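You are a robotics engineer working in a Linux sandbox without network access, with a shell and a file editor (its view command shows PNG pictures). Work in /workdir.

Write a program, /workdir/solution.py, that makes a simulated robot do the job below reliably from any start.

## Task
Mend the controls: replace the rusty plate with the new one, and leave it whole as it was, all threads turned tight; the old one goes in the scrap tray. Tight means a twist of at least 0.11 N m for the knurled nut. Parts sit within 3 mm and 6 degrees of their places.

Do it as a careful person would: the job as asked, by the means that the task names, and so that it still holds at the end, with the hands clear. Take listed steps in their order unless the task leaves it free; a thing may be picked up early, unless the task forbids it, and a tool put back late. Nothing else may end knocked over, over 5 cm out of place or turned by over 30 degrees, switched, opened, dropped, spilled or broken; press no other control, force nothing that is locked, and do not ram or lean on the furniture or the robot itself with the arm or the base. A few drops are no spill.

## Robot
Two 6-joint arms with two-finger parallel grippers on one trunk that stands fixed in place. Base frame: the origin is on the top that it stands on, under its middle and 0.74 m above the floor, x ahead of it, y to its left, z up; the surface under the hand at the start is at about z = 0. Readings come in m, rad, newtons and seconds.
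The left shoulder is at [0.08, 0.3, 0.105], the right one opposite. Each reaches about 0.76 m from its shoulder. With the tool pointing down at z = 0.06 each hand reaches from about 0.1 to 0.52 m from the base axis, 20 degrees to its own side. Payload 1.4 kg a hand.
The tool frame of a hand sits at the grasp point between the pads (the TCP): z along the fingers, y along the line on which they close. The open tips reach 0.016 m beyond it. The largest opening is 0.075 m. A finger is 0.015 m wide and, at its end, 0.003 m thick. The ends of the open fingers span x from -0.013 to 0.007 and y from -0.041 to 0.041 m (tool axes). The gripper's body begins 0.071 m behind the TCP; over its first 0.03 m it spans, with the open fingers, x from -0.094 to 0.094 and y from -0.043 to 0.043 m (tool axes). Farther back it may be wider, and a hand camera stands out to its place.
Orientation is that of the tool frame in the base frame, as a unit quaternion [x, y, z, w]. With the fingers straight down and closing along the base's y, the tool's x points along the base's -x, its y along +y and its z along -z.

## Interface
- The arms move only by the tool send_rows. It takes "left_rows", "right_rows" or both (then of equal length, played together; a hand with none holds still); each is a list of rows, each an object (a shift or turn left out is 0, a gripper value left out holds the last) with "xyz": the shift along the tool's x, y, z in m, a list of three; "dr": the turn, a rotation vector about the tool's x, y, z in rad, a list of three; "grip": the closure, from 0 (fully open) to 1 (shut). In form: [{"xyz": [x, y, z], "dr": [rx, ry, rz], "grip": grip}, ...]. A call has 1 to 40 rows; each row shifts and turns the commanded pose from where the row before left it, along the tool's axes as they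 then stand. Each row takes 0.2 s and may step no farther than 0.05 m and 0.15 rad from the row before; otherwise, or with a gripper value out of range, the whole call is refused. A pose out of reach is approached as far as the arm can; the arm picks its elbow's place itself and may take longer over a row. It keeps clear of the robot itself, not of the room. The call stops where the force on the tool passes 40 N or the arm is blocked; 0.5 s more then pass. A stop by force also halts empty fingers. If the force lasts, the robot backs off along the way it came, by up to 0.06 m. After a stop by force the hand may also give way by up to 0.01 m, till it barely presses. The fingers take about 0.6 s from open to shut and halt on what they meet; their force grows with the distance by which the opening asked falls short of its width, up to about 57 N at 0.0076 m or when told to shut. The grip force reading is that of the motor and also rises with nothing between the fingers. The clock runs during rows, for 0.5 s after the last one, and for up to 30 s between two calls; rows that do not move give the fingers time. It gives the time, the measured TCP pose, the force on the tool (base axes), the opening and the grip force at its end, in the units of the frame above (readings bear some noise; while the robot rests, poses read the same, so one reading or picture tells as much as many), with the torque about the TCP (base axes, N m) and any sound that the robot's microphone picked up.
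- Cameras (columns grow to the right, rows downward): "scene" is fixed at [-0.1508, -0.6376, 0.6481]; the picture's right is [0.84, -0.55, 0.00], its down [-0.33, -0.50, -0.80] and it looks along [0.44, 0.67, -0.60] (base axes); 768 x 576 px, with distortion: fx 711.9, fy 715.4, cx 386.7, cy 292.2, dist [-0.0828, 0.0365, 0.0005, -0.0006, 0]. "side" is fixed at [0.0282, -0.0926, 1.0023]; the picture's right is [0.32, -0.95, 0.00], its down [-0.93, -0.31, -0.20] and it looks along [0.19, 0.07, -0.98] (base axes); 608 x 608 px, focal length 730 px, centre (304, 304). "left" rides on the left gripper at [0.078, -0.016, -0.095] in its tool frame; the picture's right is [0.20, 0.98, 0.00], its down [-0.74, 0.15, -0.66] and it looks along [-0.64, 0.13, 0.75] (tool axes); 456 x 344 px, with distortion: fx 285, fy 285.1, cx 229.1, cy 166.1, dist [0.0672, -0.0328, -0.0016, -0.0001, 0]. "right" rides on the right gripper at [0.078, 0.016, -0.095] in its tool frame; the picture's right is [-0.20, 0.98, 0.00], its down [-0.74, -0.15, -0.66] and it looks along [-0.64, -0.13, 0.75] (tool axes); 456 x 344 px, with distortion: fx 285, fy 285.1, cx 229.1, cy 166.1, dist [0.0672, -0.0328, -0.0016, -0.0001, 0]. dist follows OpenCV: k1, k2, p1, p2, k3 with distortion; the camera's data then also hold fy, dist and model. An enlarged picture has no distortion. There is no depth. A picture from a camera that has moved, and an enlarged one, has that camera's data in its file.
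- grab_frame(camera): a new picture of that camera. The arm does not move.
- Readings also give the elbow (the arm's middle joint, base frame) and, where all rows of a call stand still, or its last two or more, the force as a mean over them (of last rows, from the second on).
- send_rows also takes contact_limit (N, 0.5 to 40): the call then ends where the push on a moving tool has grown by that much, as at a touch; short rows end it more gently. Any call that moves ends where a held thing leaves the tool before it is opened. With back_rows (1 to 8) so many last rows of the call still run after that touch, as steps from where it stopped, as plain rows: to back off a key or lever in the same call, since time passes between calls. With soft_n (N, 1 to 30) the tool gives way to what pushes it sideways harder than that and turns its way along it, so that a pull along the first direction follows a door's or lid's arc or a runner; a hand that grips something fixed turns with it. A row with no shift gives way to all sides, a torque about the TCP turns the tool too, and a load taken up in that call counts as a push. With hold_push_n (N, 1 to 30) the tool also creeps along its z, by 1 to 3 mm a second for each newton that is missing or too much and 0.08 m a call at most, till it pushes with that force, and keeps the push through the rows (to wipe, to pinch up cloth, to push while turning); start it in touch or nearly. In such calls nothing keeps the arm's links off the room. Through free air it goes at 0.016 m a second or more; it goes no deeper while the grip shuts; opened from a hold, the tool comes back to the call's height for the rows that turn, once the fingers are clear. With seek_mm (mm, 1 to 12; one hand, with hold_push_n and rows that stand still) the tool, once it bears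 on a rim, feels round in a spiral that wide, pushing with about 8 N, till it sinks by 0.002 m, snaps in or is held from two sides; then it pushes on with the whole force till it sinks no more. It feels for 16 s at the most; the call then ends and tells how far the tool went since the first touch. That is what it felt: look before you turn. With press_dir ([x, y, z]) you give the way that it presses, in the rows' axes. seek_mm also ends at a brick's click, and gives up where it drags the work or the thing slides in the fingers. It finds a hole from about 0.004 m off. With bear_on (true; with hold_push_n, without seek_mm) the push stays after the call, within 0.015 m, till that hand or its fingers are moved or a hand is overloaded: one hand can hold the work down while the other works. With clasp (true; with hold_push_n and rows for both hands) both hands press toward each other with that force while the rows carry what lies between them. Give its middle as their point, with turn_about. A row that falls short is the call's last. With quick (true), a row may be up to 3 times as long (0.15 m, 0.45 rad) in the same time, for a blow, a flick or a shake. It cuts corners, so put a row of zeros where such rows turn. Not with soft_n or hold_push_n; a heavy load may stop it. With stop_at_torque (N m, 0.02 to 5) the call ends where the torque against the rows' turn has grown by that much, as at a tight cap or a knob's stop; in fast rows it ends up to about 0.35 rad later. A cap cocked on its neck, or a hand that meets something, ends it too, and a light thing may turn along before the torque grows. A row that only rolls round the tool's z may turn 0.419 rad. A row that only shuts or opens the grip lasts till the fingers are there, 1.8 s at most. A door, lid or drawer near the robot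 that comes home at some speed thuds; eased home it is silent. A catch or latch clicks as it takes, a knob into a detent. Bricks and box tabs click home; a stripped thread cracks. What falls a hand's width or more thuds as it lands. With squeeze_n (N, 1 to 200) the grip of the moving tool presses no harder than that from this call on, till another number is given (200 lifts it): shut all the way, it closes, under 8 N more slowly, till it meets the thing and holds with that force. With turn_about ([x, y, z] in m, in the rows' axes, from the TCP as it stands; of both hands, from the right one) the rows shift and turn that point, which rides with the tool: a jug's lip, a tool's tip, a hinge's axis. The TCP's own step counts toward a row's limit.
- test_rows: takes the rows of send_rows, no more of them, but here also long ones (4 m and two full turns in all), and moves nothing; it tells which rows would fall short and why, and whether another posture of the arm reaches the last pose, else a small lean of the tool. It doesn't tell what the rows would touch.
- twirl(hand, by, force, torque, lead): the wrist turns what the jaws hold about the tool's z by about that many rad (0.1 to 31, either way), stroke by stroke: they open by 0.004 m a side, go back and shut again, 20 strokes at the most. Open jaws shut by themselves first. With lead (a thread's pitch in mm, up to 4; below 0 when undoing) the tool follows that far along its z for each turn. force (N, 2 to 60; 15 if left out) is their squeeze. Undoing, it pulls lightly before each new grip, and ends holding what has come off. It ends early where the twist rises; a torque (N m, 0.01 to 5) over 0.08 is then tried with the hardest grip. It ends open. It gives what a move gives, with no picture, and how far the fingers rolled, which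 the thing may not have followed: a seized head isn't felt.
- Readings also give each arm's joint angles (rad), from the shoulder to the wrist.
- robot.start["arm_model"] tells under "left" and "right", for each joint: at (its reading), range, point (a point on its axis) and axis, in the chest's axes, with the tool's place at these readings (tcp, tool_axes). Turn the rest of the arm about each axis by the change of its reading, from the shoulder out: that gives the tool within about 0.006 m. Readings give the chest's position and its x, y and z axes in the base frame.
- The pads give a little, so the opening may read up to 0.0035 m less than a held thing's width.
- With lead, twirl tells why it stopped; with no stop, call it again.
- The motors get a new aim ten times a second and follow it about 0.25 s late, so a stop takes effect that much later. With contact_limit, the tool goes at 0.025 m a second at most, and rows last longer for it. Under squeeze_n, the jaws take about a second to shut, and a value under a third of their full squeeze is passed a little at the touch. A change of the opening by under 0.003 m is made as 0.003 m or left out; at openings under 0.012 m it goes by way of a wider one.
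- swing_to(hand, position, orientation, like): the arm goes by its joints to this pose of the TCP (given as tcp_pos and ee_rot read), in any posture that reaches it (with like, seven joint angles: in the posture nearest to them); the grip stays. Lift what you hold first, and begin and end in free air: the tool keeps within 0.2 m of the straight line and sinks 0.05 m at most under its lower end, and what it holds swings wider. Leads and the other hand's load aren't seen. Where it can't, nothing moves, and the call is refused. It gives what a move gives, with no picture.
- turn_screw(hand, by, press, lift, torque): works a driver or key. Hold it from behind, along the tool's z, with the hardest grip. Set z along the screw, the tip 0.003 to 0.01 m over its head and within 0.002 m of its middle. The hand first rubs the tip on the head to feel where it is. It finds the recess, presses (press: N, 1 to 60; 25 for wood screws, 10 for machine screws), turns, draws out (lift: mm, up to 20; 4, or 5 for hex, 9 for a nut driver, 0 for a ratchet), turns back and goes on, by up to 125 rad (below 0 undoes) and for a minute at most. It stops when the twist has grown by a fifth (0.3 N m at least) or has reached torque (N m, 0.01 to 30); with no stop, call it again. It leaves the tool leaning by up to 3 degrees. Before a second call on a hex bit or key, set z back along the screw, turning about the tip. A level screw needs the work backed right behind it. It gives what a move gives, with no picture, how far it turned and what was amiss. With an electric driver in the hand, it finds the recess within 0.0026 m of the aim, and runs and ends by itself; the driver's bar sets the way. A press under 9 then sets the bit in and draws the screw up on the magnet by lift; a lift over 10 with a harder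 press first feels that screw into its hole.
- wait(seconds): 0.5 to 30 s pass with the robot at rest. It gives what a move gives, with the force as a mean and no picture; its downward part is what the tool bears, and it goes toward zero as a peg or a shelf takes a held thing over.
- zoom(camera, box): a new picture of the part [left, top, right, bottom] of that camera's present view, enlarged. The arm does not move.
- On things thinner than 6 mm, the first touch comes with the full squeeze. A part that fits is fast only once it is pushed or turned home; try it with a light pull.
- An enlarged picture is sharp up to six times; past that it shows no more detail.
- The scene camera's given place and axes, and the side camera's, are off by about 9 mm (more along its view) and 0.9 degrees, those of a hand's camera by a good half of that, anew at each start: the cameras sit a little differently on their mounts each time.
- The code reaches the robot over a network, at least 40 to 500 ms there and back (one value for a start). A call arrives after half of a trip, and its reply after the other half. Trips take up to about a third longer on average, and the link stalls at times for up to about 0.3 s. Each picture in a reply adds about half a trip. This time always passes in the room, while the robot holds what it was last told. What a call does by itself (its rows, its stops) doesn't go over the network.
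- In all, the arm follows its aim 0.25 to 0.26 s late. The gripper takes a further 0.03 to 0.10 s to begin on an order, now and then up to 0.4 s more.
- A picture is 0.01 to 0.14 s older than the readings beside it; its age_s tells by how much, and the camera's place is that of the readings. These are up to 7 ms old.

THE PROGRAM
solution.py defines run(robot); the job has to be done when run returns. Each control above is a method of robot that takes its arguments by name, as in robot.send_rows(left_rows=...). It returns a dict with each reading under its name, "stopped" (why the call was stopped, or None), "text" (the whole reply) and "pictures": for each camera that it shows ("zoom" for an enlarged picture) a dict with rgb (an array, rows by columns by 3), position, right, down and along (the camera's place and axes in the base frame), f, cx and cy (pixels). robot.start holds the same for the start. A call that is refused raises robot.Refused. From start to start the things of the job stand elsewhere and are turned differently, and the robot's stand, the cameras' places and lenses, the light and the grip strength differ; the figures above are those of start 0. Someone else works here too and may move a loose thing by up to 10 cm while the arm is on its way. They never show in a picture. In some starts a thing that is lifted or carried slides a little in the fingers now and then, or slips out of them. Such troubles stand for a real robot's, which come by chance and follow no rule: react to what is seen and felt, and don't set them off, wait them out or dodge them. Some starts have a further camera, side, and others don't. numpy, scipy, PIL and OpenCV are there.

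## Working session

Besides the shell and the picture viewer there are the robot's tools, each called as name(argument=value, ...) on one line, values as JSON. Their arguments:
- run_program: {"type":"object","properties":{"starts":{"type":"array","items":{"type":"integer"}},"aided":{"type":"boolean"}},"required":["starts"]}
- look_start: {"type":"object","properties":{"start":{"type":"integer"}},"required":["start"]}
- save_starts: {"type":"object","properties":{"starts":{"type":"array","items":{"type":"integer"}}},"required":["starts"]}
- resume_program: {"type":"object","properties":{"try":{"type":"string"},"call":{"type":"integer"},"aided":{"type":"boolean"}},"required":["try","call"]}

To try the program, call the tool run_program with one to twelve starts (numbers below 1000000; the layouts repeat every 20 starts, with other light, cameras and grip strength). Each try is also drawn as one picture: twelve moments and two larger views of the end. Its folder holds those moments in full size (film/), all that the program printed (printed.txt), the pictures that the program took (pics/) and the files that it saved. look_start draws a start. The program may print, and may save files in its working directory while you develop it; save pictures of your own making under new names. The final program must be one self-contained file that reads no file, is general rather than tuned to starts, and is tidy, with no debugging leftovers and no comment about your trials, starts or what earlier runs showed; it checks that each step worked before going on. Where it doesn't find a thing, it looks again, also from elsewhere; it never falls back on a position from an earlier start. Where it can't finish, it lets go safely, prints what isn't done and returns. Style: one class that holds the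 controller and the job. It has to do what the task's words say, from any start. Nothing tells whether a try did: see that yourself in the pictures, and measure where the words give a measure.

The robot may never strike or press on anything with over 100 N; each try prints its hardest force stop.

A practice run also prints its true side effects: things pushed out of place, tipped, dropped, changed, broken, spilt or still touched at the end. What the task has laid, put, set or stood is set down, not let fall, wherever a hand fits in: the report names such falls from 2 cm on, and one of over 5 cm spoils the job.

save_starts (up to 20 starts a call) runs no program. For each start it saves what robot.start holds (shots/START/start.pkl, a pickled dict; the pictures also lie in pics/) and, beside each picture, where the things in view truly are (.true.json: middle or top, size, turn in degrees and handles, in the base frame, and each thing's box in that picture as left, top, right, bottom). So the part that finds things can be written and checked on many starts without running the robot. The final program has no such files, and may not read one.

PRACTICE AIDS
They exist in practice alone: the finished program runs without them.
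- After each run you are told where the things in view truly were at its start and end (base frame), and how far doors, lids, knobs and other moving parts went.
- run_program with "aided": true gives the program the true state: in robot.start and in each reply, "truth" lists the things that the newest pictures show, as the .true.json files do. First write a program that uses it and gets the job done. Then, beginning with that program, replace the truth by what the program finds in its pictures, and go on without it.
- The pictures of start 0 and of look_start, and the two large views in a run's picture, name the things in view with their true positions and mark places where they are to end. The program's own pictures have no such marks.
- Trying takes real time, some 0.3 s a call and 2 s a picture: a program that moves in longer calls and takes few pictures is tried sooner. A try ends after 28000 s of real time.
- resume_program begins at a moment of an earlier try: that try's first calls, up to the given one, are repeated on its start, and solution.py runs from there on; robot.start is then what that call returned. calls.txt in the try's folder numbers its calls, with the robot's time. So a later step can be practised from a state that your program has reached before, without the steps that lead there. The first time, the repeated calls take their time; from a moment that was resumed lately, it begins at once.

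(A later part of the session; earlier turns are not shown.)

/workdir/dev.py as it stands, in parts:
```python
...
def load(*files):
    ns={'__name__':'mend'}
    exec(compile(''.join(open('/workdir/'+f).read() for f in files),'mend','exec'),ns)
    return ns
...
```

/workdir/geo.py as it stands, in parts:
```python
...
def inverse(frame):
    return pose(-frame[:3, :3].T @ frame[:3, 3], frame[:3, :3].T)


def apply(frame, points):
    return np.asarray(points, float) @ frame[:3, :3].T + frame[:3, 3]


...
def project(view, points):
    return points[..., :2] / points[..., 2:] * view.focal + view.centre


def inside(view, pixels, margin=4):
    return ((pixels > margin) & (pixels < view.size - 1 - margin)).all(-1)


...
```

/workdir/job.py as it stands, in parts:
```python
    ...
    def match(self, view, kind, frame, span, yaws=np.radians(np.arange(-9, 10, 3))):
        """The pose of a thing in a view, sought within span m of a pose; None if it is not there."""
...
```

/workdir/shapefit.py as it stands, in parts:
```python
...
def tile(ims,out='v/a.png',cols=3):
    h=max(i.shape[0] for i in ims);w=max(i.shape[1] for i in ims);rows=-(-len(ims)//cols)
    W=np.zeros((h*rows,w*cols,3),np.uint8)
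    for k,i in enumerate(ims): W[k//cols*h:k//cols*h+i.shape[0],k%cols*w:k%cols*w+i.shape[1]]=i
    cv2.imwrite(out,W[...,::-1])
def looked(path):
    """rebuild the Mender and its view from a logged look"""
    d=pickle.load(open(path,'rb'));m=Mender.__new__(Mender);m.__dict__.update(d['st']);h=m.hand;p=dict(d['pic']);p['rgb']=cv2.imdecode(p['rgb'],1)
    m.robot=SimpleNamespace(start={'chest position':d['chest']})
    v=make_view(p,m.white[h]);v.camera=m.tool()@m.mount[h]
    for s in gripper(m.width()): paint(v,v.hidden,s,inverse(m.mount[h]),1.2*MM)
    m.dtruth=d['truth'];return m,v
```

```bash
cd /workdir && cat shapefit.py | head -40; cat > dropset.py <<'EOF'
import glob,re,pickle,numpy as np
def drops(batch='026'):
    out=[]
    for d in sorted(glob.glob('runs/%s_start*'%batch),key=lambda s:int(s.split('start')[1])):
        for l in open(d+'/log.txt'):
            m=re.match(r'DROP (.*) call (\d+) from \[(.*?)\] to \[(.*?)\] yaw (\S+) tilt (\S+)',l)
            if m:
                n=int(m[2]);looks=sorted(f for f in glob.glob(d+'/lk/*.pkl') if n-7<=int(f[-8:-4])<=n)
                out.append(dict(run=d,kind=m[1],call=n,src=np.array(m[3].split(),float),at=np.array(m[4].split(),float),yaw=float(m[5]),tilt=float(m[6]),looks=looks))
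    return out
if __name__=='__main__':
    D=drops();print(len(D));print(D[0]);p=pickle.load(open(D[0]['looks'][0],'rb'));print([t for t in p['truth'] if 'knob' in t['name']])
EOF
python3 dropset.py
```

```text
import numpy as np, pickle, cv2, dev, glob
from scipy.spatial import cKDTree
ns=dev.load('geo.py','core.py','job.py');globals().update({k:v for k,v in ns.items() if not k.startswith('__')})
def shapefit(items,make,G,fixed=(),iters=6,reach=3,damp=1.0):
    """items: dicts with view, frame, spread, prior; make(G,item)->outlines; G in mm"""
    G=dict(G);keys=[k for k in G if k not in fixed]
    for it in range(iters):
        H=np.zeros((len(keys),)*2);b=np.zeros(len(keys));sh=[];rms=[]
        for d in items:
            v=d['view'];f=fit(v,d['frame'],make(G,d),d['spread'],(reach+2,reach,2),d.get('prior'),d.get('step',4));d['frame']=f.frame;d['found']=f;sh.append(f.share)
            if f.share<d.get('min',0.6): continue
            gr=make(G,d)(f.frame,d.get('step',4),True)
            E=[find_edges(v,c,project(v,P),n,reach) for c,P,n in gr];off=np.concatenate([e[0] for e in E]);w=np.concatenate([e[1] for e in E])/(1+(off/(reach/3))**2)
            P=np.concatenate([g[1] for g in gr]);n=np.concatenate([g[2] for g in gr]);u=project(v,P);rms.append(np.median(np.abs(off)))
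            pull=np.c_[n,-(n*P[:,:2]).sum(1)/P[:,2]]*v.focal/P[:,2:]@f.frame[:3,:3];J=np.c_[pull,np.cross(apply(inverse(f.frame),P),pull)]
            cols=[]
            for k in keys:
                g2=dict(G);g2[k]+=0.1;g=make(g2,d)(f.frame,0.7,True);U=project(v,np.concatenate([x[1] for x in g]));N=np.concatenate([x[2] for x in g])
                dist,i=cKDTree(U).query(u);c=((U[i]-u)*N[i]).sum(1)/0.1;w=w*(dist<2);cols.append(c)
            Jg=np.stack(cols,1);S=np.diag(1/np.square(d['spread']));e=twist(inverse(d['prior'])@f.frame) if d.get('prior') is not None else np.zeros(6)
            A=J.T@(w[:,None]*J)+S;B=J.T@(w[:,None]*Jg);H+=Jg.T@(w[:,None]*Jg)-B.T@np.linalg.solve(A,B);b+=Jg.T@(w*off)-B.T@np.linalg.solve(A,J.T@(w*off)-S@e)
        x=np.clip(np.linalg.solve(H+damp*np.eye(len(keys)),b),-1,1)
        for k,dx in zip(keys,x): G[k]+=dx
        if it in(0,iters-2,iters-1): print('share %.2f min %.2f med|r| %.2f'%(np.median(sh),min(sh),np.mean(rms)),{k:round(float(x),2) for k,x in G.items()})
    return G
def tool(r,h): return pose(r[h+'_tcp_pos'],Rotation.from_quat(r[h+'_ee_rot']).as_matrix())
def overlay(v,frame,outl,k=1.3,gamma=1):
    im=cv2.resize((255*(v.rgb/255.)**gamma).astype(np.uint8),None,fx=k,fy=k,interpolation=cv2.INTER_CUBIC)
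    if outl:
      for c,P,n in outl(frame,5,True):
        for u in project(v,P): cv2.circle(im,tuple(((u+.5)*k-.5).round().astype(int)),1,(0,255,0),-1)
    return im
def tile(ims,out='v/a.png',cols=3):
    h=max(i.shape[0] for i in ims);w=max(i.shape[1] for i in ims);rows=-(-len(ims)//cols)
    W=np.zeros((h*rows,w*cols,3),np.uint8)
    for k,i in enumerate(ims): W[k//cols*h:k//cols*h+i.shape[0],k%cols*w:k%cols*w+i.shape[1]]=i
    cv2.imwrite(out,W[...,::-1])
def looked(path):
    """rebuild the Mender and its view from a logged look"""
    d=pickle.load(open(path,'rb'));m=Mender.__new__(Mender);m.__dict__.update(d['st']);h=m.hand;p=dict(d['pic']);p['rgb']=cv2.imdecode(p['rgb'],1)
100
{'run': 'runs/026_start0', 'kind': 'knob', 'call': 42, 'src': array([29., 48., 69.]), 'at': array([176.,  53.,  10.]), 'yaw': -90.0, 'tilt': 90.0, 'looks': ['runs/026_start0/lk/0036.pkl', 'runs/026_start0/lk/0038.pkl', 'runs/026_start0/lk/0040.pkl', 'runs/026_start0/lk/0042.pkl']}
[{'name': 'dome knob', 'centre': [0.408, 0.033, 0.01], 'size': [0.019, 0.019, 0.019], 'yaw': -90.0, 'tilt': 90, 'foot_top_z': [-0.002, 0.021]}, {'name': 'dome knob', 'centre': [0.232, -0.02, 0.062], 'size': [0.019, 0.019, 0.019], 'yaw': -90.0, 'tilt': 0, 'foot_top_z': [0.052, 0.071]}, {'name': 'dome knob', 'centre': [0.232, -0.068, 0.062], 'size': [0.019, 0.019, 0.019], 'yaw': -90.0, 'tilt': 0, 'foot_top_z': [0.052, 0.071]}]
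```

```bash
cd /workdir && sed -n 40,60p shapefit.py; cat > t16.py <<'EOF'
from shapefit import *
from dropset import drops
import sys
ims=[]
for d in drops():
    if d['kind']!=sys.argv[1]: continue
    if d['tilt']==0 and d['at'][2]<10 and len(sys.argv)<3: continue
    best=None
    for f in d['looks']:
        m,v,tr=looked(f)[:3]
        p=apply(inverse(v.camera)@m.jig,d['at']*1e-3);u=project(v,p)
        if inside(v,u,25) and not v.hidden[int(u[1]),int(u[0])] and (best is None or p[2]<best[0]): best=(p[2],v,u)
    if best is None: continue
    _,v,u=best;r=24
    im=cv2.resize(v.rgb[int(u[1])-r:int(u[1])+r,int(u[0])-r:int(u[0])+r],(192,192),interpolation=cv2.INTER_CUBIC)
    cv2.putText(im,'%s t%d z%d'%(d['run'].split('start')[1],d['tilt'],d['at'][2]),(2,14),0,0.45,(0,255,0),1);ims.append(im)
tile(ims,'v/a.png',6)
EOF
python3 t16.py knob && cp v/a.png v/b.png && python3 t16.py nut
```

```text
    d=pickle.load(open(path,'rb'));m=Mender.__new__(Mender);m.__dict__.update(d['st']);h=m.hand;p=dict(d['pic']);p['rgb']=cv2.imdecode(p['rgb'],1)
    m.robot=SimpleNamespace(start={'chest position':d['chest']})
    v=make_view(p,m.white[h]);v.camera=m.tool()@m.mount[h]
    for s in gripper(m.width()): paint(v,v.hidden,s,inverse(m.mount[h]),1.2*MM)
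    m.dtruth=d['truth'];return m,vTraceback (most recent call last):
  File "/workdir/t16.py", line 10, in <module>
    m,v,tr=looked(f)[:3]
    ^^^^^^
ValueError: not enough values to unpack (expected 3, got 2)
```

View /workdir/v/b.png

```text
The path /workdir/v/b.png does not exist. Please provide a valid path.
```

View /workdir/v/a.png

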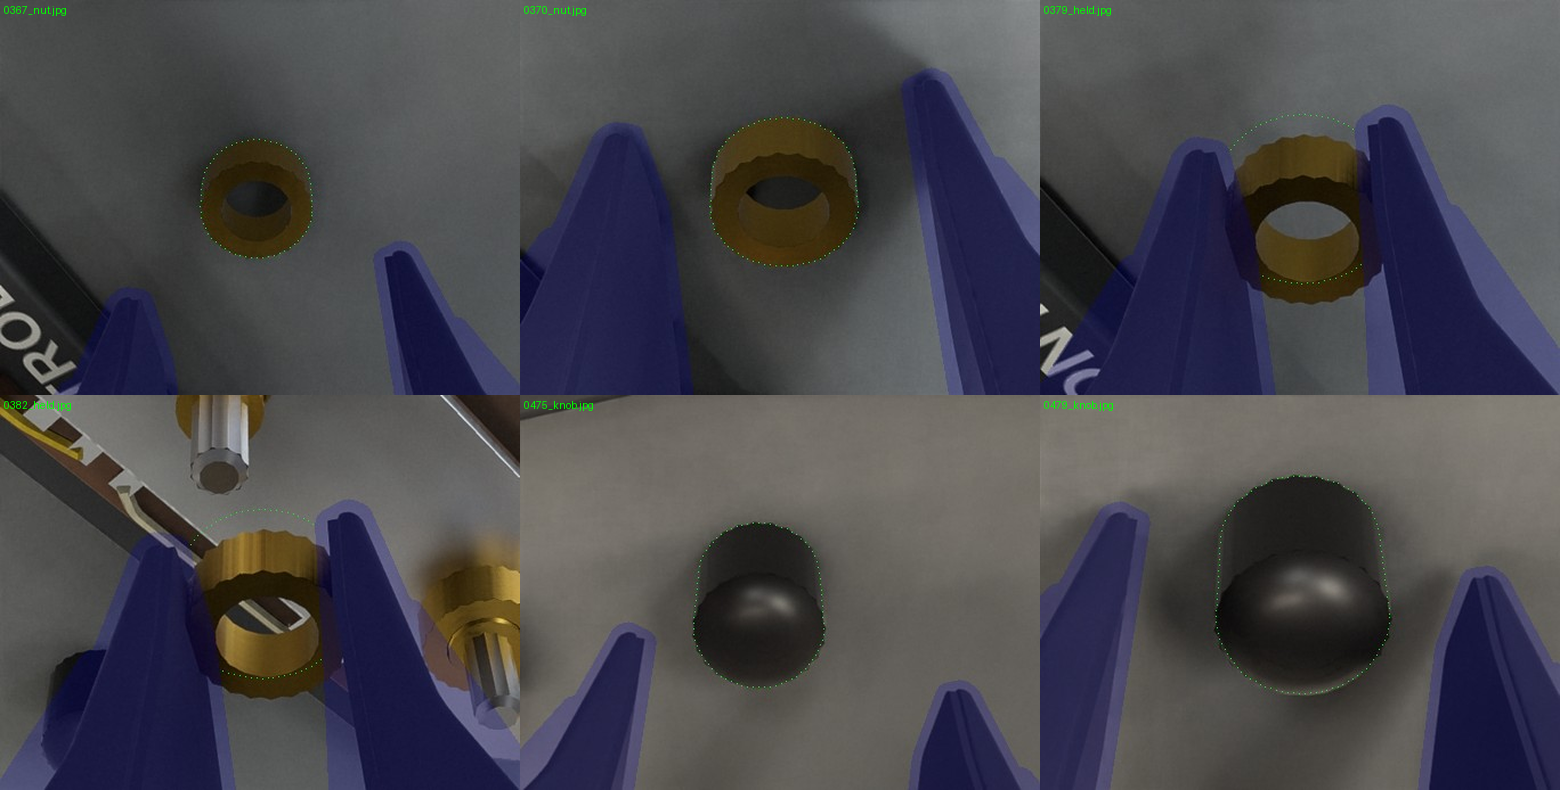

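```bash
cd /workdir && sed -i 's/m,v,tr=looked(f)\[:3\]/m,v=looked(f)/' t16.py && python3 t16.py knob && cp v/a.png v/b.png && python3 t16.py nut && python3 -c "
import cv2,numpy as np
a=cv2.imread('v/a.png');b=cv2.imread('v/b.png');cv2.imwrite('v/a.png',np.vstack([b,a]))"
```

```text
(no output)
```

View /workdir/v/a.png

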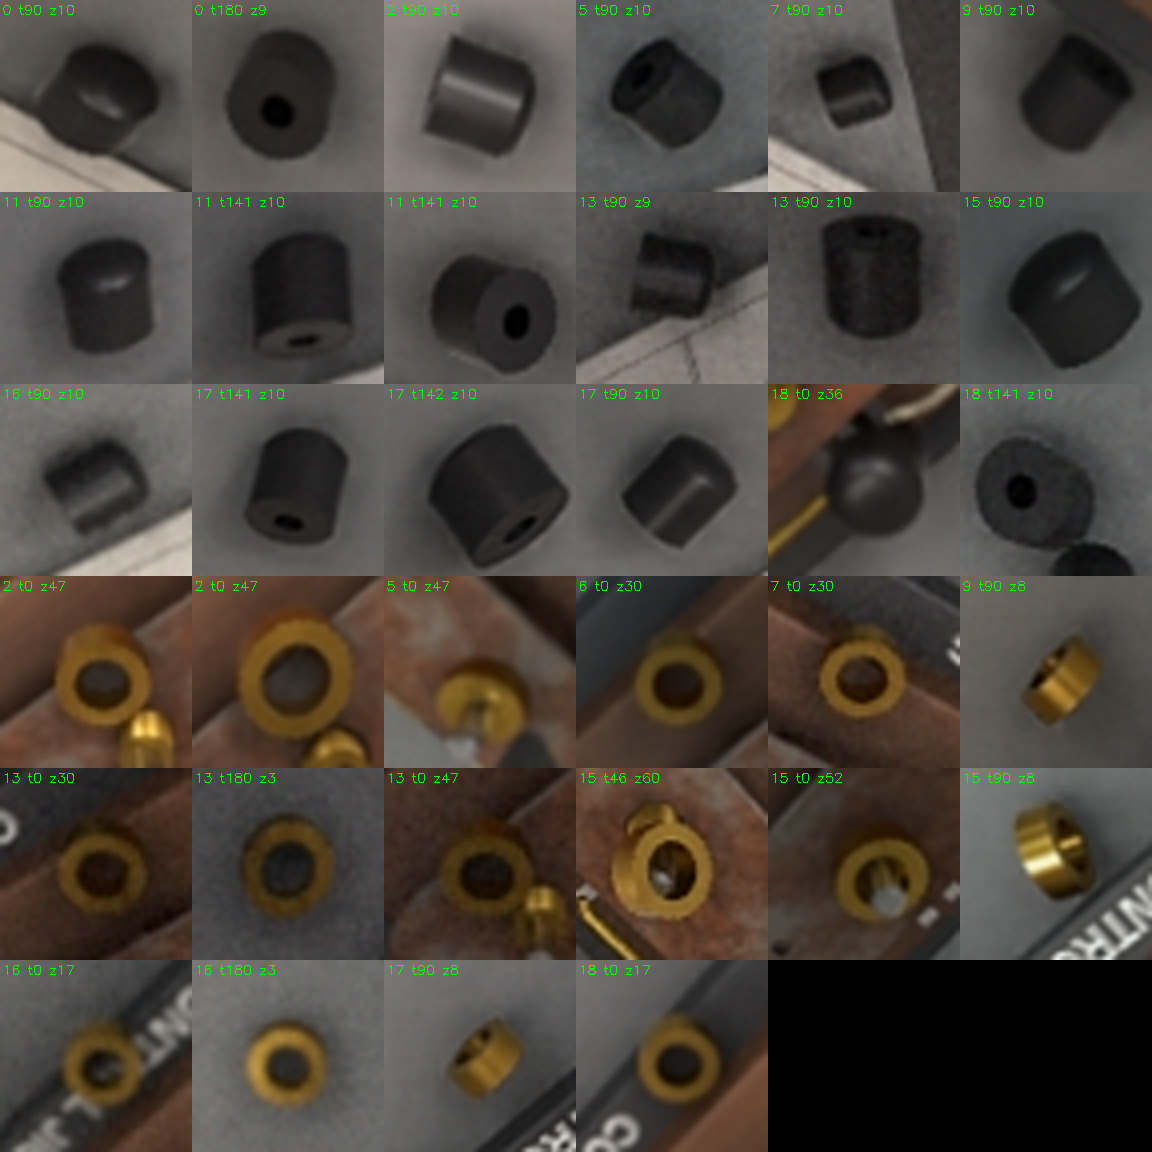

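```bash
cd /workdir && for r in 022_start1 023_start3; do echo "=== $r"; f=runs/$r/log.txt; [ -f $f ] || f=runs/$r/printed.txt; grep -v "^  File\|^    \^\|^    ~" $f | tail -22 | cut -c1-260; tail -7 runs/$r/calls.txt | cut -c1-200; done; echo; grep -h "grip \[" runs/02[2-5]_start*/log.txt runs/02[2-5]_start*/printed.txt 2>/dev/null| sed 's/grip \[//; s/\].*//' | python3 -c "
import sys,numpy as np
A=np.array([l.split() for l in sys.stdin],float);print(len(A));print(np.percentile(abs(A),[50,90,97,99,100],axis=0).round(2))"
```

```text
=== 022_start1
[147] settled L t 256 tcp [-0.4  0.8 61.7] lean [ 0.1 -0. ] yaw -161.8 F [0.7, -3.9, 2.1] Tz 0.04 w 25.5 0.0
[148] rolled L t 260 tcp [-0.7 -0.6 62. ] lean [0.2 0.1] yaw 54.4 F [2.2, -2.7, 1.5] Tz -0.05 w 14.7 36.3
[149] settled L t 264 tcp [ 0.5  0.5 61.8] lean [0.1 0.2] yaw -161.8 F [0.8, -0.3, 0.0] Tz 0.0 w 25.5 0.1
[150] rolled L t 268 tcp [-0.9 -1.  62. ] lean [ 0.2 -0.2] yaw 54.8 F [1.5, -2.2, 1.0] Tz -0.07 w 14.7 36.1
[151] settled L t 272 tcp [-0.7  0.9 62.2] lean [ 0.1 -0. ] yaw -162.1 F [-0.4, 1.9, -1.4] Tz 0.01 w 25.9 0.1
[152] rolled L t 276 tcp [-0.6 -0.6 62.2] lean [ 0.2 -0.1] yaw 54.6 F [-1.4, -0.1, 0.6] Tz -0.08 w 15.0 35.7
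[153] settled L t 280 tcp [-0.1 -0.3 62.6] lean [0.1 0.2] yaw -162.2 F [0.0, 2.0, 0.0] Tz 0.06 w 25.9 0.0
[154] rolled L t 284 tcp [-1.  -1.  62.7] lean [-0.1 -0.5] yaw 54.6 F [0.1, -1.4, -0.5] Tz -0.05 w 14.7 35.4
[157] settled L t 289 tcp [-0.1  0.  64.4] lean [-0.2 -0.2] yaw -161.8 F [-0.2, -1.4, 0.2] Tz 0.03 w 25.5 0.1
[158] rolled L t 293 tcp [-0.9 -0.8 65.4] lean [0.2 0.3] yaw 55.6 F [2.5, -2.0, 0.9] Tz -0.06 w 14.3 38.7
[159] pulled L t 295 tcp [-1.2  0.9 76. ] lean [0.  0.4] yaw 55.8 F [-1.1, -0.9, -1.7] Tz 0.05 w 14.3 39.2
   [161] fit held share 1.00 n 69 sigma [0.78 0.22 0.94] at [-0.7   0.51 77.41]
   grip [-0.65 -0.08  0.35  0.01 -1.41  0.  ] [ 0.84 -0.07 15.5 ]
   [162] STOPPED send_rows: stopped in row 19 (left hand): the held thing left the tool; the commanded pose is now the measured one
   [162] send_rows says: stopped in row 19 (left hand): the held thing left the tool; the commanded pose is now the measured one
Traceback (most recent call last):
mend.Slipped
CHECKPOINT failed call 162 t 301.3 real 278
[162] FAILED L t 301 tcp [-76.6  -3.6  96.3] lean [-0.2  0.7] yaw -67.0 F [-0.1, 2.1, -0.8] Tz 0.04 w 0.0 0.0
   NEWLY [('knurled nut', [0.156, 0.082, 0.003], 14.0, 0)]
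159 294.8 s send_rows
160 296.4 s send_rows
161 296.6 s zoom
162 301.3 s send_rows
163 303.0 s wait
164 303.2 s grab_frame
165 303.5 s grab_frame
=== 023_start3
   grip [ 0.02 -0.09  0.16  0.01 -0.57  0.  ] [-0.07 -0.09 16.44]
[206] bare: shown 1.00 odd 0.000 light -0.01 L t 435 tcp [-77.  -49.5  96.9] lean [-0.5  0.8] yaw -55.1 F [2.0, -1.2, 0.5] Tz 0.07 w 14.8 31.8
[208] setting down L t 438 tcp [-78.6 -49.5  17.5] lean [-0.2  0.6] yaw -55.2 F [0.2, 0.5, 0.9] Tz 0.01 w 14.8 32.5
[209] eased L t 439 tcp [-78.7 -48.9  17.7] lean [-0.3  0.6] yaw -55.2 F [0.0, 0.9, 0.3] Tz 0.0 w 14.8 32.0
   [212] fit nut brass share 0.95 n 77 sigma [0.28 0.31 0.63] at [-78.01 -48.12   0.02]
CHECKPOINT scrap_plate call 212 t 442.3 real 350
[212] STEP scrap_plate L t 442 tcp [-78.5 -45.3  42.9] lean [-0.9  1.3] yaw -55.2 F [-0.1, 1.0, -2.0] Tz 0.02 w 29.8 0.0
   NEWLY [('knurled nut', [0.205, 0.081, 0.003], 12.0, 0)]
   [215] fit jig share 0.97 n 191 sigma [0.16 0.11 0.22] at [  2.3  -15.38   2.17]
   [224] fit jig share 0.85 n 125 sigma [0.07 0.42 0.23] at [-1.01 -0.09  2.31]
   [229] fit jig share 0.86 n 131 sigma [0.09 0.25 0.23] at [ 0.69 -1.24 -1.63]
[236] took R t 478 tcp [ 0.4 -1.1 53.7] lean [-0.2 13.8] yaw 90.1 F [5.2, 10.0, 2.9] Tz -0.05 w 33.3 30.7
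[237] lifted R t 480 tcp [-0.3 -1.2 87.7] lean [-0.  14.2] yaw 90.1 F [1.7, 3.5, 0.5] Tz 0.0 w 33.3 30.9
   [238] STOPPED send_rows: stopped in row 5 (right hand): the held thing left the tool; the commanded pose is now the measured one
   [238] send_rows says: stopped in row 5 (right hand): the held thing left the tool; the commanded pose is now the measured one
Traceback (most recent call last):
mend.Slipped
CHECKPOINT failed call 238 t 482.6 real 372
[238] FAILED R t 483 tcp [ -6.8 -68.4  95.1] lean [ 0.5 10.6] yaw 78.2 F [0.8, 2.7, -1.2] Tz 0.0 w 0.0 37.0
   NEWLY [('rusty plate', [0.233, 0.119, 0.011], -90.0, 39), ('scrap tray', [0.235, -0.137, 0.014], -102.0, 0), ('carton', [0.247, 0.76, 0.009], 0.0, 0), ('carton', [0.117, 0.76, 0.011], 0.0, 0)]
235 475.7 s send_rows
236 477.6 s send_rows
237 480.5 s send_rows
238 482.6 s send_rows
239 484.5 s wait
240 484.9 s grab_frame
241 485.3 s grab_frame

241
[[0.26 0.05 0.27 0.01 0.47 0.  ]
 [1.02 0.25 0.59 0.18 1.15 0.11]
 [1.4  0.63 1.04 0.73 1.34 0.29]
 [1.64 1.   1.2  0.88 1.47 0.39]
 [2.12 1.26 1.29 1.32 1.84 0.49]]
```

```bash
cd /workdir && cat > t17.py <<'EOF'
from shapefit import *
from dropset import drops
import sys
ims=[]
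for d in drops():
    if 'plate' not in d['kind']: continue
    best=None
    for f in d['looks']:
        m,v=looked(f)
        p=apply(inverse(v.camera)@m.jig,d['at']*1e-3);u=project(v,p);c=np.linalg.norm(u-(228,130))
        if best is None or c<best[0]: best=(c,v,u)
    _,v,u=best
    im=cv2.resize(v.rgb,None,fx=0.8,fy=0.8,interpolation=cv2.INTER_AREA)
    cv2.putText(im,'%s %s t%d z%d'%(d['run'].split('start')[1],d['kind'],d['tilt'],d['at'][2]),(2,14),0,0.45,(0,255,0),1);ims.append(im)
tile(ims[:20],'v/a.png',5)
EOF
python3 t17.py
```

```text
(no output)
```

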